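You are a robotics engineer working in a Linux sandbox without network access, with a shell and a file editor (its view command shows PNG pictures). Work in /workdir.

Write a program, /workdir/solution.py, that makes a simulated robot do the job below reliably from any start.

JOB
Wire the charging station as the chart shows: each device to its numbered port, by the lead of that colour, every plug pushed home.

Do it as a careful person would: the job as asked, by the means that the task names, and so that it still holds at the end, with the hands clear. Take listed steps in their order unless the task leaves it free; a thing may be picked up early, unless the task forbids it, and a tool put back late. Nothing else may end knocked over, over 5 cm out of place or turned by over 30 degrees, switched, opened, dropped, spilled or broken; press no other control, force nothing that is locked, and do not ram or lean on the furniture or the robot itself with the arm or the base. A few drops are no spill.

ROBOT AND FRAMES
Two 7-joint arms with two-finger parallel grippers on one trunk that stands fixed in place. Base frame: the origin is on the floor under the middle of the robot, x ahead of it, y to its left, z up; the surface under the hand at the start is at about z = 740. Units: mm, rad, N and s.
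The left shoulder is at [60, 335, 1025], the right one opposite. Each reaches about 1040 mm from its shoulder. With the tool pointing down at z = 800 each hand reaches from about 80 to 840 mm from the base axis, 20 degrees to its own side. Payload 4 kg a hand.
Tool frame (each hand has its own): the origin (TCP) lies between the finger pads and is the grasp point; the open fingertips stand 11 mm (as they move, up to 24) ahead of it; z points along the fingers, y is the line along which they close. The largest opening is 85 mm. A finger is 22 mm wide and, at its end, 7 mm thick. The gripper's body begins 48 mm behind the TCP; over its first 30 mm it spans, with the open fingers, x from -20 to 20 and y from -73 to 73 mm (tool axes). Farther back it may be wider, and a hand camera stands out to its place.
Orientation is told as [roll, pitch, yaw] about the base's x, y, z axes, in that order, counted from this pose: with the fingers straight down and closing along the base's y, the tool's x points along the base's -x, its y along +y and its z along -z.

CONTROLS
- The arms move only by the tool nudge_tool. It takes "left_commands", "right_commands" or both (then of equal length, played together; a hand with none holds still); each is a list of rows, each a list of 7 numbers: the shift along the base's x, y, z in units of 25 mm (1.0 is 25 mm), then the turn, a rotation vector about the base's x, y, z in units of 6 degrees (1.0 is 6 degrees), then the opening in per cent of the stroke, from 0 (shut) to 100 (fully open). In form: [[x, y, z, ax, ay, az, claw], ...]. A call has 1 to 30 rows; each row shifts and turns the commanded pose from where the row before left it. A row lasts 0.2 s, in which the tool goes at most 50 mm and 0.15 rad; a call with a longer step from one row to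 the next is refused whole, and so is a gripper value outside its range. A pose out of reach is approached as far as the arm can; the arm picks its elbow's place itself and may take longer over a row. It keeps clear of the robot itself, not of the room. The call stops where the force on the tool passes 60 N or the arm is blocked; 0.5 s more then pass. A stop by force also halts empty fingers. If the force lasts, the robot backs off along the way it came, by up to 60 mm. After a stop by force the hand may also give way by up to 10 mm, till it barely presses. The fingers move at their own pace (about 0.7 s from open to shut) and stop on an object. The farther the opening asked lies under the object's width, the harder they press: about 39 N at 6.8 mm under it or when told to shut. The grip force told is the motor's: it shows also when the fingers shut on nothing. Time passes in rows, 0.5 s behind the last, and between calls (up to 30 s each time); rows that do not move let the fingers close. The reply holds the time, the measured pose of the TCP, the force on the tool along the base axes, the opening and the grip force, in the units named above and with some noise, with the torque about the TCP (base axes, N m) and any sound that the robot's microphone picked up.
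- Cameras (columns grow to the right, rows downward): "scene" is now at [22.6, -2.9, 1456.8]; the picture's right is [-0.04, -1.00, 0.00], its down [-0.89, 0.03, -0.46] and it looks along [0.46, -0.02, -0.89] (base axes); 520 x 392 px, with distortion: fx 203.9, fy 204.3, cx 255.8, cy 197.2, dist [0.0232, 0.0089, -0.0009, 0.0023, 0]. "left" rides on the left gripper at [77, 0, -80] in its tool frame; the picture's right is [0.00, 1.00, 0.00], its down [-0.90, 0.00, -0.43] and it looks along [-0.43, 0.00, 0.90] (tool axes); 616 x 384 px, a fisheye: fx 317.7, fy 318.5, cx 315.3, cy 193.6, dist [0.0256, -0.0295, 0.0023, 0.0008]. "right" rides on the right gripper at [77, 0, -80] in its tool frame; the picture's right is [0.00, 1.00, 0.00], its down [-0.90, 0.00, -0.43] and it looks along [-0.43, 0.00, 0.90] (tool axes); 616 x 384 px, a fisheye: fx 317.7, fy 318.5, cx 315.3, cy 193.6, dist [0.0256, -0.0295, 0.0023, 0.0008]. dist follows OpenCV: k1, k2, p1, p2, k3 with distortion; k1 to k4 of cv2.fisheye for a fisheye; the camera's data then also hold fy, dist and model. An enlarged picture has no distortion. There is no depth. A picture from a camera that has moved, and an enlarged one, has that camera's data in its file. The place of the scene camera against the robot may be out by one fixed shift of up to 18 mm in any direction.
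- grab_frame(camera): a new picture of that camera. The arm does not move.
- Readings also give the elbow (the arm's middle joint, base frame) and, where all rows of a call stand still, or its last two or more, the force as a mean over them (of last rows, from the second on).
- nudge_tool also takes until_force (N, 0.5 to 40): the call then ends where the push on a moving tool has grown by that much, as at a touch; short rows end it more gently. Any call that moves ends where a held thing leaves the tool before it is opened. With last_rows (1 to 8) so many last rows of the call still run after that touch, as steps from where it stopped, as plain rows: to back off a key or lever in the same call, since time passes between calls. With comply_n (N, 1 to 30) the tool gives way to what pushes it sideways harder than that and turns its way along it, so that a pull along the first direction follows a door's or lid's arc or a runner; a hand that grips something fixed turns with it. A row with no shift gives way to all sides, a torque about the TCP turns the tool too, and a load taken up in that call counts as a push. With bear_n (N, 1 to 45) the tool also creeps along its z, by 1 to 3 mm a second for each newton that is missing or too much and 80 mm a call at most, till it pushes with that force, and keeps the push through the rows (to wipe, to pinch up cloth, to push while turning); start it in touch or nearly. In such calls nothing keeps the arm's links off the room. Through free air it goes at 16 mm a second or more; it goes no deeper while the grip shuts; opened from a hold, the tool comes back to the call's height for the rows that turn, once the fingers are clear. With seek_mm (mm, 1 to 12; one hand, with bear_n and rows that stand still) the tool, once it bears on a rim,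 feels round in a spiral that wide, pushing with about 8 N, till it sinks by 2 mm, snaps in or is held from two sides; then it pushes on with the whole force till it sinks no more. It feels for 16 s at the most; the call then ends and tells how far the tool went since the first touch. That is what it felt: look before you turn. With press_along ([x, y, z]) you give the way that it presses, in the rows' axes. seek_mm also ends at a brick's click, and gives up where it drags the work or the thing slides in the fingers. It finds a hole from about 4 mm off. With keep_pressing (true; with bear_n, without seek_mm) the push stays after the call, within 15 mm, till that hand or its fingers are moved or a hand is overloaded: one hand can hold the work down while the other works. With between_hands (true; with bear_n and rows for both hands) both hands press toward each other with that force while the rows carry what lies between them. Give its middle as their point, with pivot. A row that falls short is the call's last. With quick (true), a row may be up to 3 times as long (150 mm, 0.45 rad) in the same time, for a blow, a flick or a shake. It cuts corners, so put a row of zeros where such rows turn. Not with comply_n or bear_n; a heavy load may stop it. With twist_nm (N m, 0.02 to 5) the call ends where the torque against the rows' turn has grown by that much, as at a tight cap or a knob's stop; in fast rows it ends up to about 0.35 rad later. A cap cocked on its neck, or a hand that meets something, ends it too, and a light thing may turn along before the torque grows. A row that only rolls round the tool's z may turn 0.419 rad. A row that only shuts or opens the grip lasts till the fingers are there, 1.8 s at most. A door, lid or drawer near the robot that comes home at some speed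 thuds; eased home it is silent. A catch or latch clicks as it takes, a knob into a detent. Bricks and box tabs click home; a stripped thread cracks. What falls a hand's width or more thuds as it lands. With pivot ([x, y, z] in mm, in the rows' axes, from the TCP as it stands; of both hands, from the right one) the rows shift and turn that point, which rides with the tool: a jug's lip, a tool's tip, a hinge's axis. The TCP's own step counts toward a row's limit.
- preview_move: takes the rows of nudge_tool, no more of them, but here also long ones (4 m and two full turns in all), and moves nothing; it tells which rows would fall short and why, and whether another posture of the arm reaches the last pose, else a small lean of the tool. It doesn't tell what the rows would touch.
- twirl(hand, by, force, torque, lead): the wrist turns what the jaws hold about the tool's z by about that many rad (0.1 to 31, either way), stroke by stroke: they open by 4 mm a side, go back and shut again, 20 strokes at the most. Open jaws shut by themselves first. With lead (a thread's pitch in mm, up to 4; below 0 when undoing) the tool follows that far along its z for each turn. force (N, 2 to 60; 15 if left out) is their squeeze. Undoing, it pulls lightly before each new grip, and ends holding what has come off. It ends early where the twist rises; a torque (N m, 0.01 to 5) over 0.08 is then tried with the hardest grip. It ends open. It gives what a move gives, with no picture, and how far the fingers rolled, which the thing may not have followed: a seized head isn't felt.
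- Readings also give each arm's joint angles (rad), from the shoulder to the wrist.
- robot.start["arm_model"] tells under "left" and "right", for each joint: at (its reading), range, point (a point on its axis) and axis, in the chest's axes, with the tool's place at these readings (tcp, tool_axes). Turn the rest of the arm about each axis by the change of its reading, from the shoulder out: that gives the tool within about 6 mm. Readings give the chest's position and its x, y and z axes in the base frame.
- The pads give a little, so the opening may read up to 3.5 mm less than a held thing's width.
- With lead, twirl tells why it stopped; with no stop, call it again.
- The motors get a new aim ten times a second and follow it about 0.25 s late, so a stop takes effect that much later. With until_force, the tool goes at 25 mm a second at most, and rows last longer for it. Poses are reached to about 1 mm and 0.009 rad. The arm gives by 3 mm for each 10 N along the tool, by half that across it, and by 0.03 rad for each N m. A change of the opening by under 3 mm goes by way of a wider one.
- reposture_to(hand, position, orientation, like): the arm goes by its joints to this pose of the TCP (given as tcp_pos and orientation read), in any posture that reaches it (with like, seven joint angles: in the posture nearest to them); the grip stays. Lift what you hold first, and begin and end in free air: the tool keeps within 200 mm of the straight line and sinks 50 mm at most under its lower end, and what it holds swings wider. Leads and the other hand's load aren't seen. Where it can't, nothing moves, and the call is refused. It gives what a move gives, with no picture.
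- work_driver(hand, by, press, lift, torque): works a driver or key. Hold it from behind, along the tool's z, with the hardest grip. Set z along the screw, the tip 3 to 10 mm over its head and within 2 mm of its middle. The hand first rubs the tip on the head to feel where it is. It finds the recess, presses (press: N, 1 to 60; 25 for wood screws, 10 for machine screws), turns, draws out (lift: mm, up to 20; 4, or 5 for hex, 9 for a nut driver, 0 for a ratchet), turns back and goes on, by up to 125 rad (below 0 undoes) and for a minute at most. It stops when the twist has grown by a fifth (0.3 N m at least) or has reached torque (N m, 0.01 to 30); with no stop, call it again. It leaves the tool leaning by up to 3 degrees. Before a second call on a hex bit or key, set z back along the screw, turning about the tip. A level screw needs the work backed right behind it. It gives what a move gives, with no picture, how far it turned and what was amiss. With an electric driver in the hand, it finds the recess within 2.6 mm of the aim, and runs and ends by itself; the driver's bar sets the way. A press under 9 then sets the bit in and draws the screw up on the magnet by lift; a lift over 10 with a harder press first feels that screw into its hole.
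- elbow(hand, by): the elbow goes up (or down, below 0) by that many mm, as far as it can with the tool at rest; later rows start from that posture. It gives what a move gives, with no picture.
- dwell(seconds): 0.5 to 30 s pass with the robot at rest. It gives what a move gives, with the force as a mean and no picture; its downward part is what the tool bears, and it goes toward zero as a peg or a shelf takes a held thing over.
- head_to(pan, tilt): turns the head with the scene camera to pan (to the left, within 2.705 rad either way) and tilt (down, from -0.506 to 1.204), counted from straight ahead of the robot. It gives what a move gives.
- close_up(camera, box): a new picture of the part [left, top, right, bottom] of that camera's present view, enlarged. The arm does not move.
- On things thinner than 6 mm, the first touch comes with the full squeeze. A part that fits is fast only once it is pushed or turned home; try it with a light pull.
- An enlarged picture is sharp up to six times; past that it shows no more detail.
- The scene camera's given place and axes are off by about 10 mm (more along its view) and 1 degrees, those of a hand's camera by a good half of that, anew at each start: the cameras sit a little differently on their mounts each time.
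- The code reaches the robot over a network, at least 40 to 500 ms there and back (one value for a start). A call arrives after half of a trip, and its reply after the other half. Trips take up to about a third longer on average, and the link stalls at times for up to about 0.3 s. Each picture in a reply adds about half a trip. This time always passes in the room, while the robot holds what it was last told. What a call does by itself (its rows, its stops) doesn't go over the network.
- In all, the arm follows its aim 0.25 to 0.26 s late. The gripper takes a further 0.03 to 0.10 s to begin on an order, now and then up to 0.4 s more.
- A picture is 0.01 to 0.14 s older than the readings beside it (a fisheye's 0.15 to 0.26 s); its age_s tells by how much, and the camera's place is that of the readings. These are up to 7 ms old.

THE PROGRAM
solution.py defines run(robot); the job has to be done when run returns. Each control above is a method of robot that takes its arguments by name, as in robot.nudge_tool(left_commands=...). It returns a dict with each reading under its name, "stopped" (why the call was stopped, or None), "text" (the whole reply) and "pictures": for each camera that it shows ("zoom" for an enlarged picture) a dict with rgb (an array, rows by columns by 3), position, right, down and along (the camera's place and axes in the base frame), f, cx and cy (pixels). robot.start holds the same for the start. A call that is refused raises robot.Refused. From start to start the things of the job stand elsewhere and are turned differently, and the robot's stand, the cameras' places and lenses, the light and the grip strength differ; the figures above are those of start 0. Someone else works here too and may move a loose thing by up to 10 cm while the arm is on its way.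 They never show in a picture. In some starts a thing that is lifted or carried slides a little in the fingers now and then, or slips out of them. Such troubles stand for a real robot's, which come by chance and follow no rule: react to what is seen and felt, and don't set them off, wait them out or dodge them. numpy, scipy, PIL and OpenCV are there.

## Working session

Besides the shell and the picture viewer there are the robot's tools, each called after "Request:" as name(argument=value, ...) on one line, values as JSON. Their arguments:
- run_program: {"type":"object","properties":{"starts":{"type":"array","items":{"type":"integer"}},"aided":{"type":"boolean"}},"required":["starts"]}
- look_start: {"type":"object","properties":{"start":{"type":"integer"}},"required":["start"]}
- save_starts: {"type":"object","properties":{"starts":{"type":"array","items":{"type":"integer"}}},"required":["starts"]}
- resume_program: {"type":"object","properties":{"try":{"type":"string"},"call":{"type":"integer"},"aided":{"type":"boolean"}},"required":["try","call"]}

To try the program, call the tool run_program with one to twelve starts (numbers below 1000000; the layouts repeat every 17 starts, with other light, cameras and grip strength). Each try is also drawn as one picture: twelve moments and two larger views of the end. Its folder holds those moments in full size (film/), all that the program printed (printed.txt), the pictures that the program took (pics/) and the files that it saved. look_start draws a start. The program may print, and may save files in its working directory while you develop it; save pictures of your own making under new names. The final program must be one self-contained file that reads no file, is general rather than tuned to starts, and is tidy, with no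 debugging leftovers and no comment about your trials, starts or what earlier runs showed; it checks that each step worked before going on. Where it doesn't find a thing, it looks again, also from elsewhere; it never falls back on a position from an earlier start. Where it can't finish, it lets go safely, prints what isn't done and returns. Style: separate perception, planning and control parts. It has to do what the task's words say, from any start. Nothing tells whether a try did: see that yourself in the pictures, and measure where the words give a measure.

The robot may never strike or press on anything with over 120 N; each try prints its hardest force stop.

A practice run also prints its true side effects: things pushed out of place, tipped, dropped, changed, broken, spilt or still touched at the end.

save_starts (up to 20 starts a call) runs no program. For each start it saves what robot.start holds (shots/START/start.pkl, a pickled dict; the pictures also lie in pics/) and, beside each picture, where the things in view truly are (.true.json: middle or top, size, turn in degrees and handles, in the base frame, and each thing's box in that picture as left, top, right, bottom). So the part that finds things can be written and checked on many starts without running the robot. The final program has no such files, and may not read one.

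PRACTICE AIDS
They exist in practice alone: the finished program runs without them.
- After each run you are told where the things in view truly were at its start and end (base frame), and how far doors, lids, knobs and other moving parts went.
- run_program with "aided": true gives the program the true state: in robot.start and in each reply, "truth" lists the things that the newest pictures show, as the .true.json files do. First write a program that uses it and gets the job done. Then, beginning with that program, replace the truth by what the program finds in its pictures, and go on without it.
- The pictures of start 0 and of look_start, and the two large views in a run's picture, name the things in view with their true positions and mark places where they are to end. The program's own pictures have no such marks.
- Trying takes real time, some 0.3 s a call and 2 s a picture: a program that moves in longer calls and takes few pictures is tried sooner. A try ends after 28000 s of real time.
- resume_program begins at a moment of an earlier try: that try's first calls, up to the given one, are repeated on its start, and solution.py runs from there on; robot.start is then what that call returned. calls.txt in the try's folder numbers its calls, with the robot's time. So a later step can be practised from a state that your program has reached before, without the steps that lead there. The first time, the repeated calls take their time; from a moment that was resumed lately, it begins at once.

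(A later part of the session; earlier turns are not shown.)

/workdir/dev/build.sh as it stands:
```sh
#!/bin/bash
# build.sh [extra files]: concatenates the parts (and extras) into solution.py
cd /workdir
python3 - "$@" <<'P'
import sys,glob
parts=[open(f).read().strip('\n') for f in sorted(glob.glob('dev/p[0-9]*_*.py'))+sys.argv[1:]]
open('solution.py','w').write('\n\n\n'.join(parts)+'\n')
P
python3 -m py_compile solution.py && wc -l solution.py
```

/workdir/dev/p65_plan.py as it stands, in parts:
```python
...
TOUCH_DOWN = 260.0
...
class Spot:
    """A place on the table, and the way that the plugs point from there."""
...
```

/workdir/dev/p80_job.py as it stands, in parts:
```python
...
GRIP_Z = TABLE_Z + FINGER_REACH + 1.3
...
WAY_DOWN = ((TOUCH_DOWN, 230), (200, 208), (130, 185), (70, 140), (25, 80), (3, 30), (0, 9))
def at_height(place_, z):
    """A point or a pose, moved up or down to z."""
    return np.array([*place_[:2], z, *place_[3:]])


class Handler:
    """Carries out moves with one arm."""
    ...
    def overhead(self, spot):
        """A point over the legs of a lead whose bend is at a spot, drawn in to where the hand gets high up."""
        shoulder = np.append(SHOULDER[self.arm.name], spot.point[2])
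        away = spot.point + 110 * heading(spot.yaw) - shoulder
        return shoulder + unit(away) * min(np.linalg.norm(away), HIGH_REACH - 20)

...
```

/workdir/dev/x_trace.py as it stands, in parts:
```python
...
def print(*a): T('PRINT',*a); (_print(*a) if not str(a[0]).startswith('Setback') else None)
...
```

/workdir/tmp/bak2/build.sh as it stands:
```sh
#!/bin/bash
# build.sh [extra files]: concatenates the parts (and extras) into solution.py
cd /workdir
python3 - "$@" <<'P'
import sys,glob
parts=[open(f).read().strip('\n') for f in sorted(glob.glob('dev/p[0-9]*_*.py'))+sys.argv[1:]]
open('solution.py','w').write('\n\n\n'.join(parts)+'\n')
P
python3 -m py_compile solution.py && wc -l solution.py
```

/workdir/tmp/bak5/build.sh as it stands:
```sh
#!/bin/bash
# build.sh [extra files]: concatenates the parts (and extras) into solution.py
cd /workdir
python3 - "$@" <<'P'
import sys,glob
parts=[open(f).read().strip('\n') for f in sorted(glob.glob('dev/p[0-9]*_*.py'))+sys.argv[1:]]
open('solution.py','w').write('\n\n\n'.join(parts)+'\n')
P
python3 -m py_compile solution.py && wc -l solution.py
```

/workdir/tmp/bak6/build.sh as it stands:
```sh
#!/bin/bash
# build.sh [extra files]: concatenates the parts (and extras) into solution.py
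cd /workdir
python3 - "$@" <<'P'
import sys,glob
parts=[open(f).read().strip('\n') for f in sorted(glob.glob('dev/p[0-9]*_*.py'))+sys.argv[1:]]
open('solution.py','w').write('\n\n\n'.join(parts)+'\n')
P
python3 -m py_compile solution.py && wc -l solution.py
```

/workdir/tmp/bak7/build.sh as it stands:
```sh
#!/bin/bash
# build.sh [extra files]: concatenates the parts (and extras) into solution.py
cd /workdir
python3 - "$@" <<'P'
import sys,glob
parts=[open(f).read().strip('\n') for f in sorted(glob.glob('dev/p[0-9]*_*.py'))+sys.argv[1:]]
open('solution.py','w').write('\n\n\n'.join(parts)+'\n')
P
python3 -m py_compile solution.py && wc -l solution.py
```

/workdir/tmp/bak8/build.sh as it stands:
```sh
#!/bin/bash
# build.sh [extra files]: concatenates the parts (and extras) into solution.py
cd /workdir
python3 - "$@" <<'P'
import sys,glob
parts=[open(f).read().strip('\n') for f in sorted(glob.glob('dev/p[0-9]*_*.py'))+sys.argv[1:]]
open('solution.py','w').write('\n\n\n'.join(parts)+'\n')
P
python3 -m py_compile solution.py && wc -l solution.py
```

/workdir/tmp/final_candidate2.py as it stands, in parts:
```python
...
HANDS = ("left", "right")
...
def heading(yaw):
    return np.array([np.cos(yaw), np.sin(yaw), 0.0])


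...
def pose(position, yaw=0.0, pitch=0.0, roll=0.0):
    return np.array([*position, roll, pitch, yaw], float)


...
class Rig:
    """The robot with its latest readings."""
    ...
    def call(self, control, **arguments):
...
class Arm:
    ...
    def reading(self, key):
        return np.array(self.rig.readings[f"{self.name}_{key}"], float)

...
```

```bash
cd /workdir; cat dev/p65_plan.py
```

```text
# ----------------------------------------------------------------------------
# Planning
# ----------------------------------------------------------------------------

GRIP_BEHIND, GRIP_AHEAD = 3.5, 9.0
BODY_OPENINGS = (24.0, 18.0)
CABLE_OPENINGS = (22.0, 14.0)
SHORT_REACH = 62.0
LEASH = 300.0
CLUTTER_MARGIN = 50.0
# A lead that is laid down by its bend: how far ahead its plugs touch down, and where they come to lie.
TOUCH_DOWN = 260.0
LAID_LENGTH, LAID_HALF_WIDTH = 200.0, 42.0
MOST_LIFTS = 6
# A loose lead that lies on another nearer than this to the fingers is lifted along with it.
SHEDDING = 105.0
TIPPING_STROKE = (-42.0, 40.0)


@dataclass
class Grip:
    """Where the fingers take a lead.  `yaw` points to the plug's tip; the plug's
    middle is `reach` away.  A crowded grip may put a finger on another cable."""
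    end: End
    point: np.ndarray
    yaw: float
    opening: float
    reach: float
    crowded: bool = False

    @property
    def on_body(self):
        return self.reach <= GRIP_BEHIND


@dataclass
class Spot:
    """A place on the table, and the way that the plugs point from there."""
    point: np.ndarray
    yaw: float


@dataclass
class Move:
    """Takes a lead by a grip to a port, or else to one of some spots.  A lead that
    is taken near its `bend` is lifted whole, and the spots are for the bend.  One
    that stands `upright` is pushed over, by shut fingers that go from the grip to the spot."""
    grip: Grip
    port: Port = None
    spots: list = field(default_factory=list)
    bend: Spot = None
    upright: bool = False


def distance_to(things, points):
    return cKDTree(things[:, :2]).query(points[:, :2])[0] if len(things) else np.full(len(points), np.inf)


def distance_to_segments(point, start, ends):
    ways = (ends - start)[:, :2]
    share = np.clip(ways @ (point - start)[:2] / np.maximum((ways ** 2).sum(axis=1), 1e-9), 0, 1)
    return np.linalg.norm(share[:, None] * ways - (point - start)[:2], axis=1)


def fingers_fit(point, yaw, opening, held_width, own, others):
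    """Whether the fingers can come down and close there on nothing but the thing between them."""
    def hit(points, inner):
        along, aside = np.abs(in_frame(points, point, yaw)).T
        return np.sum((along < FINGER_WIDTH / 2 + 1.5) & (aside >= inner)
                      & (aside < opening / 2 + FINGER_THICKNESS + 1.5))

    return hit(own, held_width / 2 + 2.5) + hit(others, 0.0) < 3


def knuckles_clear(station, point, yaw):
    """Whether the wider parts of the hand keep off the devices."""
    return station.local(place(patch((-16, 16), (-45, 45), 100), point, yaw))[:, 0].max() < -4


def body_grip(station, end, own, others, seeming_width, reach):
    point = end.plug.centre - reach * heading(end.plug.yaw)
    for opening in BODY_OPENINGS:
        if fingers_fit(point, end.plug.yaw, opening, seeming_width, own, others) \
                and knuckles_clear(station, point, end.plug.yaw):
            return Grip(end, point, end.plug.yaw, opening, reach)
    return None


def pinch(station, end, index, own, others, crowded=False):
    """The grip on the cable at a point of an end's line, if there is room for it."""
    forward = end.line[index - 2] - end.line[index + 2]
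    point, yaw = end.line[index], np.arctan2(forward[1], forward[0])
    reach = TRACE_STEP * index + (BODY_LENGTH / 2 + 3 if end.plug else 0)
    if knuckles_clear(station, point, yaw) \
            and fingers_fit(point, yaw, CABLE_OPENINGS[-1] + 4, CABLE_WIDTH + 6, own, others):
        return Grip(end, point, yaw, CABLE_OPENINGS[-1], reach, crowded)
    return None


def cable_grips(station, end, own, others, crowded=False):
    """Places to pinch the cable, from the plug on, some way apart."""
    index = 5 if end.plug else 9
    while index < min(len(end.line) - 3, 0.6 * LEAD_LENGTH / TRACE_STEP):
        grip = pinch(station, end, index, own, others, crowded)
        if grip and station.local(grip.point)[0] > HAND_DEPTH[0]:
            yield grip
            index += 6
        index += 1


def middle_of(ends):
    """The better traced end of a loose lead and the index of the lead's middle on its line, or None."""
    end = max(ends, key=lambda end: len(end.line))
    if len(end.line) > 0.8 * WHOLE_LINE:
        return end, len(end.line) // 2 - (3 if end.plug else 0)
    return (end, int(WHOLE_LINE / 2) - 4) if end.plug and len(end.line) > 0.65 * WHOLE_LINE else None


def bend_at(line, index):
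    inward = line[index - 18] + line[index + 18] - 2 * line[index]
    return Spot(line[index], np.arctan2(inward[1], inward[0]))


def legs_cross(line):
    """Whether a lead touches or crosses itself."""
    near = np.array(list(cKDTree(line[:, :2]).query_pairs(9.0))).reshape(-1, 2)
    return bool(np.any(np.abs(near[:, 0] - near[:, 1]) > 12))


def reach_from(hand, points):
    return np.linalg.norm(points[..., :2] - SHOULDER[hand], axis=-1)


def reaches_down(hand, points):
    return (reach_from(hand, points) > LOW_REACH[0]) & (reach_from(hand, points) < LOW_REACH[1])


def spread(cost, usable, points, apart, most):
    """The indices of the cheapest usable points that lie some way apart."""
    chosen, usable = [], usable.copy()
    while usable.any() and len(chosen) < most:
        chosen.append(int(np.argmin(np.where(usable, cost, np.inf))))
        usable &= np.linalg.norm(points - points[chosen[-1]], axis=1) > apart
    return chosen


class Planner:
    """Proposes moves, best first.

    A lead goes before those that are wired between its legs, and before those
    that it lies on.  A lead that is far from its ports, or that lies under
    another, is first lifted out by its bend and laid on top, before its ports.
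    Where that cannot be done, its plugs go in stages, and a plug that cannot be
    gripped is drawn clear by its front half or its cable.  No plug passes its
    mate, which would twist the lead."""

    def __init__(self, station):
        self.station = station
        self.landings = {colour: [] for colour in COLOURS}
        self.pinches = dict.fromkeys(COLOURS, 0)
        self.misses = dict.fromkeys(COLOURS, 0)
        self.history = []
        self.setbacks = []
        self.survey = None

    def note(self, move, spot, worked):
        colour = move.grip.end.colour
        self.history.append((move, worked))
        self.pinches[colour] = 0 if move.grip.on_body or move.bend else self.pinches[colour] + 1
        self.misses[colour] = 0 if worked else self.misses[colour] + 1
        if move.bend:
            self.landings[colour].append(spot)
        if not worked:
            self.setbacks.append(move.grip)

    def tried(self, colour, kind, failed_too=True):
        """How many moves of a kind have been made with a lead."""
        return sum(move.grip.end.colour == colour and bool(kind(move))
                   for move, worked in self.history if worked or failed_too)

    def failures(self, grip):
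        return sum(other.end.colour == grip.end.colour and np.linalg.norm(other.point - grip.point) < 10
                   for other in self.setbacks)

    def moves(self, survey):
        self.survey = survey
        loose = [colour for colour in COLOURS if survey.ends[colour]]
        lifts = {colour: self.lifting_moves(colour) for colour in loose}
        for colour in loose:
            if self.tried(colour, lambda move: move.upright) < 4:
                yield from self.tipping_moves(colour)
        for colour in sorted(loose, key=lambda colour: self.effort(colour, lifts[colour])):
            if not self.lies_well(colour):
                for lead in (colour, *self.neighbours(colour)):
                    yield from (move for _, move in lifts[lead])
            yield from self.wiring_moves(colour)
            yield from self.staging_moves(colour)
            if self.tried(colour, lambda move: move.grip.reach < 0) < 3:
                yield from self.parting_moves(colour)
            if self.pinches[colour] < 2:
                yield from self.freeing_moves(colour, SHORT_REACH)
            yield from self.wiring_moves(colour, crowded=True)
            yield from self.staging_moves(colour, crowded=True)
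            yield from self.freeing_moves(colour, LEAD_LENGTH)

    def effort(self, colour, lifts):
        """The rank of a lead among those that are still to be wired, given the ways to lift it."""
        if len(self.survey.ends[colour]) == 1:
            effort = -1000.0
        elif self.lies_well(colour) or self.stays_twisted(colour):
            effort = 0.2 * self.way(colour)
        else:
            effort = min((cost for cost, _ in lifts), default=500.0)
        troubles = sum(grip.end.colour == colour for grip in self.setbacks) + len(self.landings[colour])
        return (effort + 450 * sum(self.encloses(other, colour) for other in self.loose_besides(colour))
                + 150 * max(troubles - 4, 0))

    def encloses(self, outer, inner):
        """Whether the ports of one lead lie on both sides of those of another."""
        first, last = (port.offset for port in self.survey.ports(outer))
        return all((port.offset - first) @ (port.offset - last) < 0 for port in self.survey.ports(inner))

    def loose_besides(self, colour):
        return [other for other in COLOURS if other != colour and self.survey.ends[other]]

    def before(self, port):
        return self.station.point(port) - 110 * heading(self.station.yaw)

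    def landing(self, colour):
        """Where the middle between a lead's plugs had best lie."""
        return np.mean([self.before(port) for port in self.survey.ports(colour)], axis=0)

    def way(self, colour):
        middle = np.mean([end.point for end in self.survey.ends[colour]], axis=0)
        return np.linalg.norm((middle - self.landing(colour))[:2])

    def neighbours(self, colour):
        """The leads that lie on a lead or close to its loose plugs, unless lifting them has not helped."""
        plugs = np.array([end.point for end in self.survey.ends[colour]])
        return [other for other in self.loose_besides(colour) if len(self.landings[other]) < 3
                and (other in self.on_top_of(colour) or distance_to(self.survey.lead_points[other], plugs).min() < 22)]

    def on_top_of(self, colour):
        return {other for end in self.survey.ends[colour] for _, other in self.survey.table.coverings(colour, end.line)}

    def lies_well(self, colour):
        """Whether a lead can be wired from where it lies."""
        ends = self.survey.ends[colour]
        if not all(self.plug_grip(end) for end in ends):
            return False
        return len(ends) == 1 or (
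            all(np.cos(end.plug.yaw - self.station.yaw) > 0.6 for end in ends) and self.way(colour) < 115
            and not legs_cross(ends[0].line) and self.misses[colour] < 2 and not self.on_top_of(colour))

    def stays_twisted(self, colour):
        """Whether a lead's legs still cross after it has been let hang to part them."""
        hung = self.tried(colour, lambda move: move.bend and legs_cross(move.grip.end.line), failed_too=False)
        return hung >= 2 and any(legs_cross(end.line) for end in self.survey.ends[colour])

    def surroundings(self, colour):
        points = self.survey.lead_points
        return points[colour], np.vstack([self.survey.fixtures, *(points[c] for c in COLOURS if c != colour)])

    def plug_grip(self, end, crowded=False, reach=GRIP_BEHIND):
        """The grip on an end's plug, if there is room for it; a crowded one does not heed the cables."""
        if end.plug is None or distance_to(self.survey.clutter, end.point[None])[0] < 20:
            return None
        own, others = (np.empty((0, 3)), self.survey.fixtures) if crowded else self.surroundings(end.colour)
        grip = body_grip(self.station, end, own, others, BODY_WIDTH + BODY_HEIGHT, reach)
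        return replace(grip, crowded=crowded) if grip and self.failures(grip) < 2 else None

    def cable_pinches(self, end):
        """Ways to take an end by its cable, the best first."""
        own, others = self.surroundings(end.colour)
        clear = cable_grips(self.station, end, own, np.vstack([others, self.survey.clutter]))
        crowded = cable_grips(self.station, end, own[:0], np.vstack([self.survey.fixtures, self.survey.clutter]), True)
        return [grip for grip in (*clear, *crowded) if not self.failures(grip)][:4]

    def tipping_moves(self, colour):
        """Strokes across an upright lead, near its bend; they come from either side in turn."""
        line = self.survey.upright_loop(colour)
        if line is None:
            return []
        way = line[-1] - line[0]
        yaw = np.arctan2(way[1], way[0]) + np.pi * (0.5 + self.tried(colour, lambda move: move.upright))
        things, moves = np.vstack([self.survey.fixtures, self.survey.clutter]), []
        for course in (yaw, yaw + np.pi):
            for point in line[8:28:4]:
                stroke = point + np.linspace(*TIPPING_STROKE, 9)[:, None] * heading(course)
                if distance_to(things, stroke).min() > 30 and self.station.local(stroke[-1])[0] > HAND_DEPTH[0] + 15:
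                    grip = Grip(End(colour, None, line), stroke[0], course, 0.0, LEAD_LENGTH / 2)
                    moves.append(Move(grip, spots=[Spot(stroke[-1], course)], upright=True))
        return moves

    def lifting_moves(self, colour):
        """Moves that lift a lead by its bend and lay it down before its ports, as (cost, move), the best first."""
        ends = self.survey.ends[colour]
        found = len(ends) == 2 and len(self.landings[colour]) < MOST_LIFTS and middle_of(ends)
        if not found or self.stays_twisted(colour):
            return []
        end, middle = found
        bend, landings, moves = bend_at(end.line, middle), {}, []
        for cost, grip in self.bend_grips(end, middle):
            hands = tuple(hand for hand in HANDS if reaches_down(hand, grip.point))
            if hands and hands not in landings:
                landings[hands] = self.landing_spots(colour, hands)
            if landings.get(hands):
                costs, spots = zip(*landings[hands])
                moves.append((cost + costs[0], Move(grip, spots=list(spots), bend=bend)))
        return sorted(moves, key=lambda entry: entry[0])

    def bend_grips(self, end, middle):
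        """Pinches near the middle of a lead and away from the loose leads that lie on it, as (cost, grip)."""
        own, others = self.surroundings(end.colour)
        others = np.vstack([others, self.survey.clutter])
        loads = [index for index, other in self.survey.table.coverings(end.colour, end.line)
                 if len(self.survey.ends[other]) == 2]

        def cost(index):
            clear = TRACE_STEP * min((abs(index - load) for load in loads), default=np.inf)
            return 0.4 * (index - middle) ** 2 + 10 * max(SHEDDING - clear, 0)

        grips = {}
        for index in sorted(range(middle - 16, middle + 17), key=cost):
            grip = all(abs(index - other) > 3 for other in grips) and pinch(self.station, end, index, own, others)
            if grip and not self.failures(grip):
                grips[index] = grip
        return [(cost(index), grip) for index, grip in grips.items()]

    def landing_spots(self, colour, hands):
        """Spots for a bend that leave its plugs clear and near their ports and other leads free, as (cost, spot)."""
        survey, station = self.survey, self.station
        local = patch((HAND_DEPTH[0] + 2, -190), (-WORK_HALF_WIDTH + 90, WORK_HALF_WIDTH - 90), 8.0)
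        turns = np.repeat(np.linspace(-0.9, 0.9, 13), len(local))
        bends = station.on_table(np.tile(local, (13, 1)))
        forward, leftward = (np.array([axis(station.yaw + turn) for turn in turns]) for axis in (heading, across))
        middles, touch_downs = bends + LAID_LENGTH * forward, bends + TOUCH_DOWN * forward
        usable = np.any([reaches_down(hand, bends) & (reach_from(hand, touch_downs) < HIGH_REACH)
                         for hand in hands], axis=0) & (station.local(touch_downs)[:, 0] < -30)

        things = self.surroundings(colour)[1]
        loose = np.vstack([things[:0], *(survey.lead_points[other] for other in self.loose_besides(colour))])
        cost = np.linalg.norm((middles - self.landing(colour))[:, :2], axis=1) + 60 * np.abs(turns)
        cost += 300 * np.maximum(np.abs(turns) - 0.5, 0) + 3 * np.maximum(30 - distance_to(things, bends), 0)
        for earlier in self.landings[colour]:
            cost += 2 * np.maximum(16 - np.linalg.norm(bends - earlier.point, axis=1), 0)
        for side in (-LAID_HALF_WIDTH * leftward, LAID_HALF_WIDTH * leftward):
            room = distance_to(things, middles + side)
            cost += 6 * np.maximum(36 - room, 0)
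            usable &= room > 18
            for ahead in np.linspace(25, TOUCH_DOWN, 6):
                leg = bends + ahead * forward + side
                usable &= distance_to(survey.clutter, leg) > 25
                cost += 6 * (distance_to(loose, leg) < 25)
        return [(cost[index], Spot(bends[index], station.yaw + turns[index]))
                for index in spread(cost, usable, np.hstack([bends, touch_downs]), 40, 6)]

    def anchor(self, end):
        """Where the other end of a lead is."""
        return ([other.point for other in self.survey.ends[end.colour] if other is not end]
                + [self.station.point(port) for port in self.survey.ports(end.colour, True)])[0]

    def port_for(self, end):
        """The free port on the end's own side of its lead."""
        leftward = across(self.station.yaw)
        side = (end.point - self.anchor(end)) @ leftward
        return max(self.survey.ports(end.colour, False), key=lambda port: side * port.offset @ leftward)

    def kept_apart(self, end, points):
        """How far points lie to the end's own side of its mate."""
        port = self.port_for(end)
        other = next(other for other in self.survey.ports(end.colour) if other is not port)
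        return (points - self.anchor(end)) @ unit(port.offset - other.offset)

    def wiring_moves(self, colour, crowded=False):
        """Moves that plug an end in; first the one whose mate is drawn to where it has more room."""
        moves, things = [], self.surroundings(colour)[1]
        forward, leftward = heading(self.station.yaw), across(self.station.yaw)
        for end in self.survey.ends[colour]:
            grip, port = self.plug_grip(end, crowded), self.port_for(end)
            seat = self.station.point(port) - BODY_LENGTH / 2 * forward
            span = np.linalg.norm(seat - self.anchor(end))
            if grip and span < LEASH and self.kept_apart(end, seat) > 15:
                way = seat - end.point
                mate = self.anchor(end) + 0.4 * (way @ forward) * forward + 0.7 * (way @ leftward) * leftward
                room = distance_to(things, np.array([mate, mate - 30 * forward])).min()
                moves.append((0.3 * span + 3 * max(45 - room, 0) + 150 * self.failures(grip), Move(grip, port)))
        return [move for _, move in sorted(moves, key=lambda entry: entry[0])]

    def staging_moves(self, colour, crowded=False):
        """Moves that lay a plug nearer to its port, or turn it so that the hand there can take it."""
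        moves = []
        for end in self.survey.ends[colour]:
            grip, wanted = self.plug_grip(end, crowded), self.before(self.port_for(end))
            spots = self.free_spots(grip, wanted) if grip else []
            if spots:
                gain = np.linalg.norm((grip.point - wanted)[:2]) - np.linalg.norm((spots[0].point - wanted)[:2])
                moves.append((gain, Move(grip, spots=spots)))
        blocked = len(moves) < len(self.survey.ends[colour])
        return [move for gain, move in sorted(moves, key=lambda entry: -entry[0]) if gain > 40 or not blocked]

    def near_by(self, end):
        """A place a little way from an end, towards its port."""
        return 0.6 * end.point + 0.4 * self.before(self.port_for(end))

    def parting_moves(self, colour):
        """Moves that take a hemmed-in plug by its front half and lay it clear."""
        grips = [self.plug_grip(end, reach=-GRIP_AHEAD) for end in self.survey.ends[colour] if not self.plug_grip(end)]
        return [Move(grip, spots=self.free_spots(grip, self.near_by(grip.end))) for grip in grips if grip]

    def freeing_moves(self, colour, longest):
        """Moves that take a plug by its cable, at most so far from it, to where it can be gripped.  No end
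        is turned round like this: were it a bend taken for a plug, the plugs would swing off the table."""
        moves = []
        for end in self.survey.ends[colour]:
            for grip in self.cable_pinches(end):
                cost = grip.reach + 1000 * grip.crowded + 2000 * (self.plug_grip(end) is not None)
                if grip.reach < longest and (cost < 1000 or longest > SHORT_REACH):
                    carried = grip.reach < SHORT_REACH and np.cos(grip.yaw - self.station.yaw) > 0
                    spots = self.free_spots(grip, self.near_by(end)) if carried else []
                    moves.append((cost, Move(grip, spots=spots or self.drawing_spots(grip))))
        return [move for _, move in sorted(moves, key=lambda entry: entry[0])]

    def within_bounds(self, grip, points):
        """Which points a grip may be taken to: over bare table, and not so far as to pull the other plug out."""
        depth, aside = self.station.local(points).T
        usable = (depth > HAND_DEPTH[0]) & (depth < HAND_DEPTH[1]) & (np.abs(aside) < WORK_HALF_WIDTH - 40)
        for port in self.survey.ports(grip.end.colour, True):
            usable &= np.linalg.norm(points - self.station.point(port), axis=1) < LEASH + 50 - grip.reach
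        return usable & (distance_to(self.survey.clutter, points) > CLUTTER_MARGIN)

    def drawing_spots(self, grip):
        """Spots to which a cable is pulled so that its plug follows."""
        yaws = grip.yaw + np.array([0.0, 0.6, -0.6, 1.2, -1.2, 1.8, -1.8])
        points = np.array([grip.point - 70 * heading(yaw) for yaw in yaws])
        return [Spot(point, grip.yaw + (yaw - grip.yaw) / 2)
                for point, yaw, usable in zip(points, yaws, self.within_bounds(grip, points)) if usable]

    def free_spots(self, grip, wanted):
        """Spots that leave a grip's plug lying clear, those that leave it near `wanted` first."""
        survey, station, end = self.survey, self.station, grip.end
        local = patch(PLUG_DEPTH, (-WORK_HALF_WIDTH + 40, WORK_HALF_WIDTH - 40), 8.0)
        middles = station.on_table(local)
        halfway = int(LEAD_LENGTH / TRACE_STEP / 2)
        bend = end.line[min(halfway, len(end.line) - 1)]
        ahead, aside = in_frame(middles, bend, station.yaw).T
        yaws = station.yaw + np.clip(np.arctan2(aside, np.maximum(ahead, 100)), -0.4, 0.4)
        headings = np.array([heading(yaw) for yaw in yaws])
        points = middles - grip.reach * headings

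        things = np.vstack([self.surroundings(end.colour)[1], end.line[halfway + 20:], self.anchor(end)])
        room = distance_to(things, middles)
        cost = np.linalg.norm((middles - wanted)[:, :2], axis=1) + 5 * np.maximum(40 - room, 0)
        cost += 2 * np.maximum(22 - distance_to(things, middles - 32 * headings), 0)
        cost += np.maximum(PLUG_DEPTH[0] + 60 - local[:, 0], 0)
        for other in (other for ends in survey.ends.values() for other in ends if other is not end):
            cost += 60 * (distance_to_segments(other.point, bend, middles) < 24)
            if other.colour != end.colour:
                cost += 25 * np.any([distance_to_segments(at, bend, middles) < 9 for at in other.line[::4]], axis=0)

        span = max(LEASH - 15, np.linalg.norm(end.point - self.anchor(end)) - 30)
        usable = (room > 27) & self.within_bounds(grip, points) & (np.linalg.norm(middles - end.point, axis=1) > 20)
        usable &= (np.linalg.norm(middles - self.anchor(end), axis=1) < span) & (self.kept_apart(end, middles) > 40)
        usable &= distance_to(survey.clutter, middles) > CLUTTER_MARGIN
        return [Spot(points[index], yaws[index]) for index in spread(cost, usable, points, 45, 6)]
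```

```bash
cd /workdir; ls runs | tail -8; d=$(ls -d runs/044* | head -20); echo $d; ls runs/044_start7 2>/dev/null; grep -n "" runs/044_start7/printed.txt | cut -c1-260 | sed -n 1,200p | grep -n -i -E "reach|bend" | head -40
```

```text
043_start6
043_start7
044_start11
044_start15
044_start2
044_start3
044_start6
044_start7
runs/044_start11 runs/044_start15 runs/044_start2 runs/044_start3 runs/044_start6 runs/044_start7
calls.txt
film
film.png
log.pkl
log.txt
pics
printed.txt
solution.py
```

```bash
cd /workdir; wc runs/044_start7/log.txt; grep -n -i "out of reach" runs/044_start7/log.txt | cut -c1-330 | head -20; cat dev/x_trace.py | head -80
```

```text
 1066 17391 99581 runs/044_start7/log.txt
import pickle, traceback, time
np.set_printoptions(precision=2, suppress=True, linewidth=200)
TXT=[]; LOG=[]; RIG=[]
def _t(): return RIG[0].readings['time_s'] if RIG else 0
def T(*a): TXT.append(f"{_t():6.1f} "+' '.join(str(x) for x in a))
_print=print
def print(*a): T('PRINT',*a); (_print(*a) if not str(a[0]).startswith('Setback') else None)
_call=Rig.call; NC=[0]
def call(self,control,**kw):
    if not RIG: RIG.append(self)
    r=_call(self,control,**kw); NC[0]+=1
    if control=='nudge_tool':
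        h='left' if 'left_commands' in kw else 'right'
        snd=[l for l in r['text'].splitlines() if l.startswith('heard')]
        T(f'   #{NC[0]}',h[0],r[h+'_tcp_pos'],r[h+'_orientation'],'F',r[h+'_ft_force'],'w',r[h+'_grip_width'],kw.get('until_force',''),(r['stopped'] or '').replace('the force on the tool changed by as much as was asked','FORCE')[:90].split(';')[0],*snd)
    elif control=='preview_move' and 'every row' not in r['text']: T('   preview',r['text'][:110])
    elif control=='reposture_to': T('   reposture',kw['hand'],r['stopped'])
    elif control=='close_up': LOG.append(dict(kind='pic',t=_t(),n=NC[0],cam=kw['camera'],pic=r['pictures']['zoom'],read={k:v for k,v in self.readings.items() if k not in('pictures','arm_model')}))
    return r
Rig.call=call
def spy(owner,name,fmt):
    f=getattr(owner,name) if owner else globals()[name]
    def g(*a,**k):
        r=f(*a,**k); T(name,fmt(r,*a)); return r
    setattr(owner,name,g) if owner else globals().__setitem__(name,g)
def _sv(r,rig,st):
    LOG.append(dict(kind='survey',t=_t(),n=NC[0],station=dict(middles=st.middles,yaw=st.yaw,ports=[dict(vars(p)) for p in st.ports]),mount=rig.scene_mount,mounts={h:a.mount for h,a in rig.arms.items()}))
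    return f'#{NC[0]} '+''.join(p.colour[0].upper() if p.home else (p.colour[0] if p.occupied else '.') for p in sorted(st.ports,key=lambda p:-p.offset[1]))+' '+' '.join(f"{c[0]}{np.int32(st.local(e.point))}{int(np.degrees(e.plug.yaw)) if e.plug else '?'}" for c in COLOURS for e in r.ends[c])
spy(None,'take_survey',_sv)
def _ch(r,job,sv):
    if r is None: return None
    h,m,spot,turn=r; LOG.append(dict(kind='choice',point=m.grip.point,goal=spot.point if spot else job.station.point(m.port)))
    return f"{h.arm.name} {m.grip.end.colour} {np.int32(job.station.local(m.grip.point))} reach {m.grip.reach} open {m.grip.opening} -> {m.port.name if m.port else (np.int32(job.station.local(spot.point)).tolist(),round(float(spot.yaw),2))}{' LIFT' if m.bend else ''}{' CROWDED' if m.grip.crowded else ''}{' TIP' if m.upright else ''} turn {turn:.1f}"
spy(Job,'choose',_ch)
spy(None,'fit_charger',lambda r,*a:f'{len(a[0])} {r}')
spy(None,'find_station',lambda r,*a:f'{r.middles} {r.yaw:.4f} '+' '.join(f'{p.colour[0]}{p.offset}' for p in r.ports))
spy(None,'measure_hold',lambda r,*a:r and np.array([r.ahead,r.left,r.below,r.pitch]))
spy(Handler,'line_up',lambda r,h,p:r is not None and f'{r} vs plan {(r-h.port_pose(p,0))[:3]} slots {SL[-1]}')
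spy(Handler,'check_grip',lambda r,h,g,*a:f'{r.point-g.point} {wrap(r.yaw-g.yaw):.2f} open {r.opening}')
spy(Handler,'depth',lambda r,*a:round(r,2))
spy(Handler,'inspect',lambda r,h,p:f'{p.name} {r and (r.centre-h.station.point(p,h.arm.name))[:2]} {r and round(r.score,2)}')
SL=[]; _fs=find_slots
def find_slots(*a):
    r=_fs(*a); SL.append([round(c,2) for _,c in r]); return r
import os
MOST_STEPS=40
_fst=find_station
def find_station(rig):
    if rig.robot.start['time_s']>0:
        d,n=open('/workdir/tmp/resume.txt').read().split()
        e=[e for e in pickle.load(open(f'/workdir/runs/{d}/log.pkl','rb')) if e['kind']=='survey' and e['n']<=int(n)][-1]; s=e['station']
        rig.scene_mount=e['mount']
        for h,m in e['mounts'].items(): rig.arms[h].mount=m
        rig.turn_head(*HEAD_POSES[0])
        return Station(s['middles'],s['yaw'],[Port(**p) for p in s['ports']])
    return _fst(rig)
_run=run
def run(robot):
    if robot.start['time_s']>0:
        pics={h:robot.grab_frame(camera=h)['pictures'][h] for h in HANDS}
        robot.start.update(robot.dwell(seconds=0.5)); robot.start['pictures']=pics
    try: _run(robot)
    except Exception: T(traceback.format_exc()); raise
    finally:
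        open('log.txt','w').write('\n'.join(TXT)+'\n'); pickle.dump(LOG,open('log.pkl','wb'))
```

```bash
cd /workdir; for d in runs/03[5-9]_* runs/04*; do n=$(grep -c -i "out of reach" $d/calls.txt 2>/dev/null); [ -f $d/log.txt ] && m=$(grep -c -i "out of reach" $d/log.txt) || m=-; echo -n "$d:$n/$m "; done; echo; head -5 runs/041_start530/calls.txt | cut -c1-300
```

```text
runs/035_start234:0/- runs/035_start316:0/- runs/035_start400:0/- runs/035_start401:0/- runs/035_start403:0/- runs/035_start404:0/- runs/035_start405:0/- runs/035_start412:0/- runs/035_start413:0/- runs/035_start418:0/- runs/036_start111:0/- runs/037_start0:0/- runs/037_start1:0/- runs/037_start10:0/- runs/037_start11:0/- runs/037_start15:0/- runs/037_start16:0/- runs/037_start2:0/- runs/037_start3:0/- runs/037_start6:0/- runs/037_start7:0/- runs/037_start8:0/- runs/037_start9:0/- runs/038_start10:0/- runs/038_start11:0/- runs/038_start15:0/- runs/038_start2:0/- runs/038_start3:0/- runs/038_start6:0/- runs/038_start7:0/- runs/038_start8:0/- runs/039_start11:0/- runs/039_start2:0/- runs/039_start3:0/- runs/039_start7:0/- runs/040_start510:0/- runs/040_start511:0/- runs/040_start512:0/- runs/040_start513:0/- runs/040_start514:0/- runs/040_start515:0/- runs/040_start516:0/- runs/040_start517:0/- runs/040_start518:0/- runs/040_start519:0/- runs/040_start520:0/- runs/040_start521:0/- runs/041_start522:0/- runs/041_start523:0/- runs/041_start524:0/- runs/041_start525:0/- runs/041_start526:0/- runs/041_start527:0/- runs/041_start531:0/- runs/041_start532:0/- runs/041_start536:0/- runs/041_start537:0/- runs/041_start539:0/- runs/041_start540:0/- runs/042_start536:0/- runs/043_start11:0/- runs/043_start15:0/- runs/043_start2:0/- runs/043_start3:0/- runs/043_start6:0/- runs/043_start7:0/- runs/044_start11:0/-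 runs/044_start15:0/- runs/044_start2:0/- runs/044_start3:0/- runs/044_start6:0/- runs/044_start7:0/- head: cannot open 'runs/041_start530/calls.txt' for reading: No such file or directory
```

```bash
cd /workdir; grep -n "choose" runs/044_start7/log.txt | cut -c1-200 | head -30
```

```text
26:  57.5 choose INJECT edge red
27:  57.5 choose left red [-240   94] reach 179.0 open 14.0 -> ([-296, 107], -0.0) LIFT turn 0.0
47: 105.7 choose INJECT edge green
48: 105.7 choose right green [-209    2] reach 167.0 open 14.0 -> ([-295, -91], -0.0) LIFT turn 0.0
68: 154.5 choose left red [-252   95] reach 200.0 open 0.0 -> ([-253, 177], 1.58) TIP turn 0.0
76: 173.5 choose right green [-250 -109] reach 200.0 open 0.0 -> ([-254, -27], 1.62) TIP turn 3.1
94: 193.3 choose right red [-290  175] reach 252.0 open 14.0 -> ([-287, 196], -0.45) LIFT turn 3.1
116: 252.3 choose left red [-130   72] reach 3.5 open 24.0 -> the charger's port 2 turn 0.0
140: 297.0 choose left red [-78 131] reach 3.5 open 24.0 -> device 1 from the left turn 0.0
166: 341.4 choose left green [-290  -23] reach 240.0 open 14.0 -> ([-296, -140], 0.15) LIFT turn 0.0
187: 395.0 choose right green [-115  -77] reach 3.5 open 24.0 -> the charger's port 3 turn 0.0
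213: 439.6 choose left blue [-310 -267] reach 223.0 open 14.0 -> ([-279, 27], 0.45) LIFT turn 3.1
231: 467.1 choose left blue [-301 -276] reach 211.0 open 14.0 -> ([-279, 52], 0.3) LIFT turn 0.0
254: 522.6 choose right green [-102 -174] reach 3.5 open 24.0 -> device 4 from the left turn 0.0
302: 564.5 choose left blue [-299   60] reach 207.0 open 14.0 -> ([-296, 107], -0.3) LIFT turn 0.0
326: 617.1 choose right blue [-298  105] reach 227.0 open 14.0 -> ([-296, 76], -0.15) LIFT turn 0.0
349: 668.7 choose right yellow [-275  304] reach 223.0 open 14.0 -> ([-279, -52], -0.3) LIFT turn 3.1
370: 724.1 choose INJECT edge yellow
371: 724.1 choose right yellow [-240  -31] reach 167.0 open 14.0 -> ([-287, -148], 0.15) LIFT turn 0.0
391: 772.8 choose right yellow [-236 -153] reach 200.0 open 0.0 -> ([-250, -73], 1.75) TIP turn 3.1
401: 791.3 choose left yellow [-289  -94] reach 227.0 open 14.0 -> ([-279, -179], 0.3) LIFT turn 3.1
422: 843.7 choose right yellow [ -74 -157] reach 3.5 open 24.0 -> device 3 from the left turn 0.0
447: 885.3 choose right yellow [-91 -71] reach 3.5 open 24.0 -> the charger's port 4 turn 0.0
520: 926.3 choose left blue [-305   58] reach 243.0 open 14.0 -> ([-279, 67], 0.3) LIFT turn 3.1
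541: 981.9 choose left blue [-94  67] reach 3.5 open 18.0 -> the charger's port 1 turn 0.0
556:1004.1 choose left blue [-108  145] reach 3.5 open 24.0 -> device 2 from the left turn 0.0
580:1045.1 choose left blue [-88  64] reach 3.5 open 18.0 -> the charger's port 1 turn 0.0
600:1083.6 choose left blue [-89  93] reach 3.5 open 24.0 -> the charger's port 1 turn 0.0
620:1123.1 choose left blue [-140   21] reach 3.5 open 24.0 -> the charger's port 1 turn 0.0
640:1162.5 choose left blue [-81  93] reach 3.5 open 24.0 -> the charger's port 1 turn 0.0
```

```bash
cd /workdir; sed -n 211,254p runs/044_start7/log.txt | cut -c1-220; sed -n 255,300p dev/p80_job.py
```

```text
 439.6    preview right hand would fall short: row 2, 3, 4, 5 (row 2: joint 4 at its end (1 is at the shoulder); short by 51.0 m
 439.6    preview right hand would fall short: row 4, 5, 6, 7, 8 (row 4: joint 4 at its end (1 is at the shoulder); short by 38.
 439.6 choose left blue [-310 -267] reach 223.0 open 14.0 -> ([-279, 27], 0.45) LIFT turn 3.1
 447.2    #258 l [155.7, -238.1, 863.1] [0.006, 0.002, 2.075] F [-0.3, 0.1, -0.8] w 13.3  
 447.2 check_grip [0.65 0.37 0.  ] 0.00 open 22.0
 448.9    #260 l [178.7, -278.5, 806.1] [0.005, 0.002, 2.074] F [0.3, 0.2, -0.2] w 21.3  
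 450.9    #261 l [181.2, -277.7, 775.1] [0.005, 0.002, 2.075] F [0.5, 0.2, -0.4] w 21.3 3 
 453.9    #262 l [180.7, -278.2, 767.8] [0.005, 0.004, 2.075] F [-0.9, 0.4, -0.5] w 21.3 3 
 454.7    #263 l [181.0, -277.7, 779.7] [0.005, 0.002, 2.075] F [-0.2, -0.5, 0.2] w 21.3  
 456.3    #264 l [181.1, -277.8, 779.7] [0.005, 0.002, 2.075] F [0.9, 0.2, 0.4] w 0.0  
 457.6    #265 l [181.1, -277.9, 779.8] [0.005, 0.002, 2.075] F [-0.6, 0.6, 0.3] w 22.2  
 457.6 PRINT Setback: the fingers did not close on the blue lead alone.
 459.2    #266 l [180.0, -278.6, 803.2] [0.005, 0.004, 2.074] F [-0.1, -0.1, 0.0] w 22.2 3 
 460.8    #267 l [180.0, -278.6, 803.2] [0.005, 0.003, 2.075] F [0.5, 0.0, 0.3] w 46.3  
 462.0    #268 l [180.7, -277.6, 873.9] [0.005, 0.003, 2.074] F [0.6, 0.3, 0.2] w 46.3  
 467.1    #269 l [321.8, 541.1, 1001.7] [-0.007, 0.007, 0.599] F [0.1, 0.2, -0.3] w 46.3  
 467.1 take_survey #271 R..RG... y[-77 245]-23 y[-100  194]-24 g[-101 -177]-45 b[-115 -198]28 b[-145 -151]27
 467.1    preview right hand would fall short: row 2, 3, 4, 5 (row 2: joint 4 at its end (1 is at the shoulder); short by 28.0 m
 467.1    preview right hand would fall short: row 3, 4, 5, 6, 7 (row 3: joint 4 at its end (1 is at the shoulder); short by 26.
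 467.1    preview left hand would fall short: row 5, 6 (row 5: the arm would meet the other arm; short by 13.0 mm and 0.035 rad;
 467.1 choose left blue [-301 -276] reach 211.0 open 14.0 -> ([-279, 52], 0.3) LIFT turn 0.0
 474.5    #276 l [227.9, -314.8, 872.7] [0.0, 0.002, -0.623] F [0.0, -0.8, 0.3] w 13.9  
 474.5 check_grip [0.15 0.5  0.  ] 0.00 open 22.0
 476.2    #278 l [188.0, -288.2, 815.5] [0.0, 0.002, -0.623] F [-0.3, 1.1, -0.2] w 21.9  
 478.6    #279 l [187.9, -284.0, 773.9] [0.0, 0.002, -0.623] F [-0.3, -0.1, -0.2] w 21.9 3 
 481.0    #280 l [188.3, -284.7, 764.0] [0.0, 0.002, -0.623] F [-0.2, 0.0, 0.4] w 21.9 3 stopped in row 9 (left hand): FORCE
 481.8    #281 l [187.1, -285.9, 765.1] [0.0, 0.002, -0.623] F [0.2, 0.6, -1.2] w 21.9  
 483.4    #282 l [187.2, -285.9, 765.1] [0.0, 0.002, -0.623] F [-0.1, -0.7, 0.6] w 2.9  
 495.7    #283 l [280.6, -231.7, 1032.3] [0.0, 0.002, -0.623] F [-0.6, -0.7, 0.1] w 2.9 5.0 
 498.7    #284 l [307.0, 27.6, 1032.6] [0.007, 0.005, -0.73] F [-0.1, 0.1, -0.9] w 2.9  
 499.5    #285 l [312.2, 30.4, 1030.6] [0.012, -0.002, -0.719] F [0.1, 0.2, -0.2] w 2.9  
 503.4    #286 l [217.5, 33.6, 774.1] [0.005, 0.002, -0.754] F [-0.5, 0.5, -0.6] w 2.3  
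 505.6    #287 l [216.2, 33.0, 765.0] [0.005, 0.002, -0.754] F [0.4, 1.0, 0.9] w 2.3 3 stopped in row 8 (left hand): FORCE
 507.0    #288 l [216.2, 33.0, 765.0] [0.005, 0.002, -0.754] F [0.6, -0.1, 0.6] w 14.3  
 508.6    #289 l [216.3, 33.3, 788.1] [0.005, 0.0, -0.754] F [0.4, -0.7, -0.8] w 14.3 3 
 510.2    #290 l [216.4, 33.3, 788.1] [0.005, 0.0, -0.754] F [-0.7, -0.5, 0.0] w 46.5  
 511.5    #291 l [215.8, 34.1, 859.3] [-0.002, 0.002, -0.756] F [-0.3, -0.1, 0.3] w 46.5  
 512.9    #292 l [250.3, 0.9, 859.5] [-0.002, 0.004, -0.756] F [0.3, 1.0, -1.0] w 46.5  
 514.3    #294 l [250.2, 1.0, 859.6] [-0.002, 0.004, -0.756] F [-0.5, 0.4, 0.3] w 46.5  
 515.1    #295 l [250.2, 1.0, 859.5] [-0.002, 0.004, -0.756] F [0.6, -0.3, -0.6] w 46.5  
 519.4    #296 l [285.1, 279.1, 927.6] [0.0, 0.0, -0.051] F [0.0, -0.3, 0.2] w 46.5  
 522.6    reposture left None
 522.6 take_survey #299 R..RG... y[-77 245]-23 y[-100  194]-24 g[-100 -177]-48 b[-128  -27]-22 b[-182   24]34
 522.6 choose right green [-102 -174] reach 3.5 open 24.0 -> device 4 from the left turn 0.0
            plug = min(plugs, key=lambda plug: np.linalg.norm(plug.centre - grip.end.point), default=None)
            if plug is None or np.cos(plug.yaw - grip.yaw) < 0.85:
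                raise Trouble(f"the {colour} plug is not where it was seen")
            end = End(colour, plug, grip.end.line)
            forced = Grip(end, plug.centre - grip.reach * heading(plug.yaw), plug.yaw, BODY_OPENINGS[-1], grip.reach)
            fitting = body_grip(self.station, end, own, others, BODY_WIDTH + 1, grip.reach)
            grip = fitting or (forced if grip.crowded else None)
        else:
            near = own[np.linalg.norm((own - grip.point)[:, :2], axis=1) < 10]
            if len(near) < 20:
                raise Trouble(f"the {colour} cable is not where it was seen")
            point = near.mean(axis=0)
            grip = next((replace(grip, point=point, opening=opening) for opening in CABLE_OPENINGS
                         if fingers_fit(point, grip.yaw, opening, CABLE_WIDTH + 6, own, others)),
                        replace(grip, point=point) if grip.crowded else None)
        if grip is None:
            raise Trouble(f"there is no room for the fingers at the {colour} lead")
        return grip

    def feel_down(self, goal):
        """Goes down towards a pose, and on till something is touched; returns whether it was."""
        near = shifted(goal, 9 * UP)
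        return bool(self.arm.aim[2] > near[2] and self.arm.move(near, step=5, until_force=3)
                    or self.arm.move(shifted(goal, -9 * UP), step=1.5, until_force=3))

    def take(self, grip, turn):
        """Closes the fingers on the lead, their tips just off the table.  Returns
        whether the plug is held squarely enough for a port."""
        arm = self.arm
        over = pose(at_height(grip.point, CARRY_Z), arm.aim[5] + wrap(grip.yaw + turn - arm.aim[5]))
        arm.claw = grip.opening / STROKE * 100
        arm.go(over, at_height(over, GRIP_Z + 38), step=25)
        arm.take_out_error()
        touched = self.feel_down(at_height(over, GRIP_Z))
        surface = arm.measured[2] - FINGER_REACH
        if surface > TABLE_Z + 10:
            raise Trouble("the fingers met something above the table")
        arm.go(at_height(over, arm.measured[2] + (1.3 if grip.on_body else 0.7)))
        arm.set_opening(0)
        self.below = arm.measured[2] - surface - BODY_HEIGHT / 2
        low, high = (BODY_HEIGHT - 2, BODY_WIDTH + 1.4) if grip.on_body else (THINNEST, CABLE_WIDTH + 2)
        if not low < arm.width < high:
            arm.set_opening(max(grip.opening, arm.width + 5))
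            raise Trouble(f"the fingers did not close on the {grip.end.colour} lead alone")
        return touched and surface < TABLE_Z + 2.5 and arm.width > BODY_WIDTH - 1.5
```

```bash
cd /workdir; sed -n 279,288p runs/044_start7/calls.txt | cut -c1-420; grep -n "find_station" runs/044_start7/log.txt | cut -c1-300
```

```text
279 478.6 s nudge_tool
280 481.0 s nudge_tool
281 481.8 s nudge_tool
282 483.4 s nudge_tool
283 495.7 s nudge_tool
284 498.7 s nudge_tool
285 499.5 s nudge_tool
286 503.4 s nudge_tool
287 505.6 s nudge_tool
288 507.0 s nudge_tool
24:  57.5 find_station {'left': array([489.43,  -9.4 , 768.03]), 'right': array([489.19,  -9.89, 767.99])} -0.0004 r[ 0.01 18.    0.  ] r[ -0.09 234.9    0.  ] b[ 0.02 54.    0.  ] b[ -0.8  134.88   0.  ] y[ -0.02 -54.     0.  ] y[  -0.4  -135.46    0.  ] g[ -0.01 -18.     0.  ] g[  -0.3  -234.95   
```

```bash
cd /workdir; cat > dev/x_exp.py <<'E'
def run(robot):
    pics={h:robot.grab_frame(camera=h)['pictures'][h] for h in HANDS}
    robot.start.update(robot.dwell(seconds=0.5)); robot.start['pictures']=pics
    rig=Rig(robot); arm=rig.arms['left']; arm.claw=0.0
    print(arm.aim, arm.reading('joint angles'), arm.reading('elbow'))
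    spot=Spot(np.array([210.3,42.4,742.0]),0.3); goal=np.array([217.0,34.0,742.0]); top=arm.aim[2]-GRIP_Z
    h=Handler(arm,None)
    down=[(h.overhead(spot),top)]+[(goal+a*heading(0.3),r) for a,r in ((TOUCH_DOWN,top),*WAY_DOWN)]
    down=[pose(at_height(p,GRIP_Z+r),-0.754) for p,r in down]
    def pv(way,step,turn):
        rows=arm.rows(way,step,turn)
        print(len(rows),rig.call('preview_move',left_commands=rows[:30])['text'][:500])
    pv(down,200,0.8); pv(down[:2],25,0.13)
    r=rig.call('nudge_tool',left_commands=arm.rows(down[:2],25,0.13)); print(r['text'][:900])
    arm.aim=arm.measured
    pv(down[1:],200,0.8)
    for by in (60,-120):
        r=rig.call('elbow',hand='left',by=by); print(by,r['text'][:200],arm.reading('elbow'),arm.reading('joint angles'))
        arm.aim=arm.measured
        pv(down[1:],200,0.8)
E
dev/build.sh dev/x_exp.py
```

```text
2014 solution.py
```

Request:
resume_program(try="044_start7", call=283)

```text
start 7: the program ran to its end; ended at 502 s after 11 calls; force stops 0; side effects: ch blue lead is still touched; picture: runs/045_start7/film.png
truly, at the start (base frame, mm): red lead middle [310.0, 57.0, 742.0]; red plug middle [427.0, 86.0, 744.0], turned -89.0 degrees; red plug middle [428.0, 30.0, 744.0], turned -89.0 degrees; blue lead middle [258.0, -240.0, 742.0]; blue plug middle [347.0, -160.0, 744.0], turned -62.0 degrees; blue plug middle [374.0, -209.0, 744.0], turned -62.0 degrees; yellow lead middle [293.0, 259.0, 742.0]; yellow plug middle [411.0, 235.0, 744.0], turned -115.0 degrees; yellow plug middle [388.0, 185.0, 744.0], turned -115.0 degrees; green lead middle [311.0, -58.0, 742.0]; green plug middle [427.0, -86.0, 744.0], turned -117.0 degrees; green plug middle [402.0, -136.0, 744.0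], turned -117.0 degrees; pocket router middle [539.0, -245.0, 768.0], turned -90.0 degrees; travel speaker middle [533.0, -145.0, 775.0], turned -90.0 degrees; power bank middle [540.0, 125.0, 768.0], turned -90.0 degrees; loan phone middle [562.0, 225.0, 768.0], turned -90.0 degrees
truly, at the end (base frame, mm): red lead middle [373.0, 118.0, 754.0]; red plug middle [478.0, 225.0, 768.0], turned -90.0 degrees; red plug middle [478.0, 8.0, 768.0], turned -90.0 degrees; blue lead middle [310.0, 22.0, 930.0]; blue plug middle [287.0, 41.0, 802.0], turned -41.0 degrees; blue plug middle [346.0, -11.0, 826.0], turned -42.0 degrees; yellow lead middle [293.0, 259.0, 742.0]; yellow plug middle [411.0, 235.0, 744.0], turned -115.0 degrees; yellow plug middle [388.0, 185.0, 744.0], turned -115.0 degrees; green lead middle [338.0, -56.0, 748.0]; green plug middle [478.0, -28.0, 768.0], turned -90.0 degrees; green plug middle [388.0, -187.0, 744.0], turned -138.0 degrees; scrap tray middle [285.0, -480.0, 755.0], turned -90.0 degrees; earpiece speaker middle [300.0, -610.0, 749.0], turned -90.0 degrees; earpiece cap middle [550.0, -520.0, 752.0], turned -90.0 degrees; power bank middle [540.0, 125.0, 768.0], turned -90.0 degrees
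e-03 -6.230e-01] [-1.745 -0.82  -2.428  0.759 -0.504  1.686  2.84 ] [  96.3   20.4 1308. ]
10 left hand would fall short: row 2, 3, 4, 5, 6, 7 (row 2: joint 3, 7 at its end (1 is at the shoulder); short by 49.0 mm and 0.035 rad; another posture of the arm reaches the last pose)
20 left hand would fall short: row 12, 13, 14, 15, 16, 17, 18, 19, 20 (row 12: joint 3, 7 at its end (1 is at the shoulder); short by 25.0 mm and 0.017 rad; another posture of the arm reaches the last pose)
time_s: 500.2
left_tcp_pos: [306.2, 27.7, 1032.7]
left_orientation: [0.009, 0.002, -0.732]
left_ft_force: [0.5, 0.1, -0.7]
left_ft_torque: [0.03, 0.02, 0.01]
left_grip_width: 2.8
left_grip_force: 42.8
left_joint angles: [-2.243, -0.216, -3.056, 1.656, -0.01, 1.272, 3.061]
left_elbow: [104.4, 245.7, 1435.4]
left hand out of reach, approached as far as the arm can: row 12 (row 12: joint 3, 7 at its end (1 is at the shoulder); short by 25.0 mm and 0.017 rad)
right_tcp_pos: [321.2, -537.6, 989.3]
right_orientation: [0.009, -0.005, -0.597]
right_ft_force: [0.8, 0.2, 0.0]
right_ft_torque: [-0.04, 0.01, -0.01]
right_grip_width: 46.1
right_grip_force: 0.0
right_joint angles: [-1.723, 0.525, -1.501, 1.892, 0.548, 1.251, 2.59]
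right_elbow: [18.7, -532.7, 1391.4]
left joints allow a turn about the tool's z of: [0.0, -6.283]
chest position: [0.2, -0.0, 1024.8]
chest axes: [[1.0, 0.0, 0.0], [0.0, 1.0
8 left hand would fall short: row 1, 2, 3, 4, 5 (row 1: joint 3, 7 at its end (1 is at the shoulder); short by 176.0 mm and 0.035 rad; another posture of the arm reaches the last pose)
60 time_s: 501.1
left_tcp_pos: [306.2, 27.4, 1032.5]
left_orientation: [0.009, 0.002, -0.732]
left_ft_force: [-0.2, 1.4, -1.6]
left_ft_torque: [0.04, 0.02, 0.01]
left_grip_width: 2.8
left_grip_force: 42. [ 104.4  245.7 1435.4] [-2.241 -0.218 -3.054  1.655 -0.012  1.272  3.061]
8 left hand would fall short: row 1, 2, 3, 4, 5 (row 1: joint 3, 7 at its end (1 is at the shoulder); short by 176.0 mm and 0.035 rad; another posture of the arm reaches the last pose)
-120 time_s: 502.1
left_tcp_pos: [306.2, 27.4, 1032.6]
left_orientation: [0.009, 0.002, -0.732]
left_ft_force: [-0.1, 0.7, -0.2]
left_ft_torque: [0.0, 0.03, -0.02]
left_grip_width: 2.8
left_grip_force: 42. [ 104.4  245.7 1435.4] [-2.241 -0.218 -3.054  1.655 -0.012  1.272  3.061]
8 left hand would fall short: row 1, 2, 3, 4, 5 (row 1: joint 3, 7 at its end (1 is at the shoulder); short by 176.0 mm and 0.035 rad; another posture of the arm reaches the last pose)
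```

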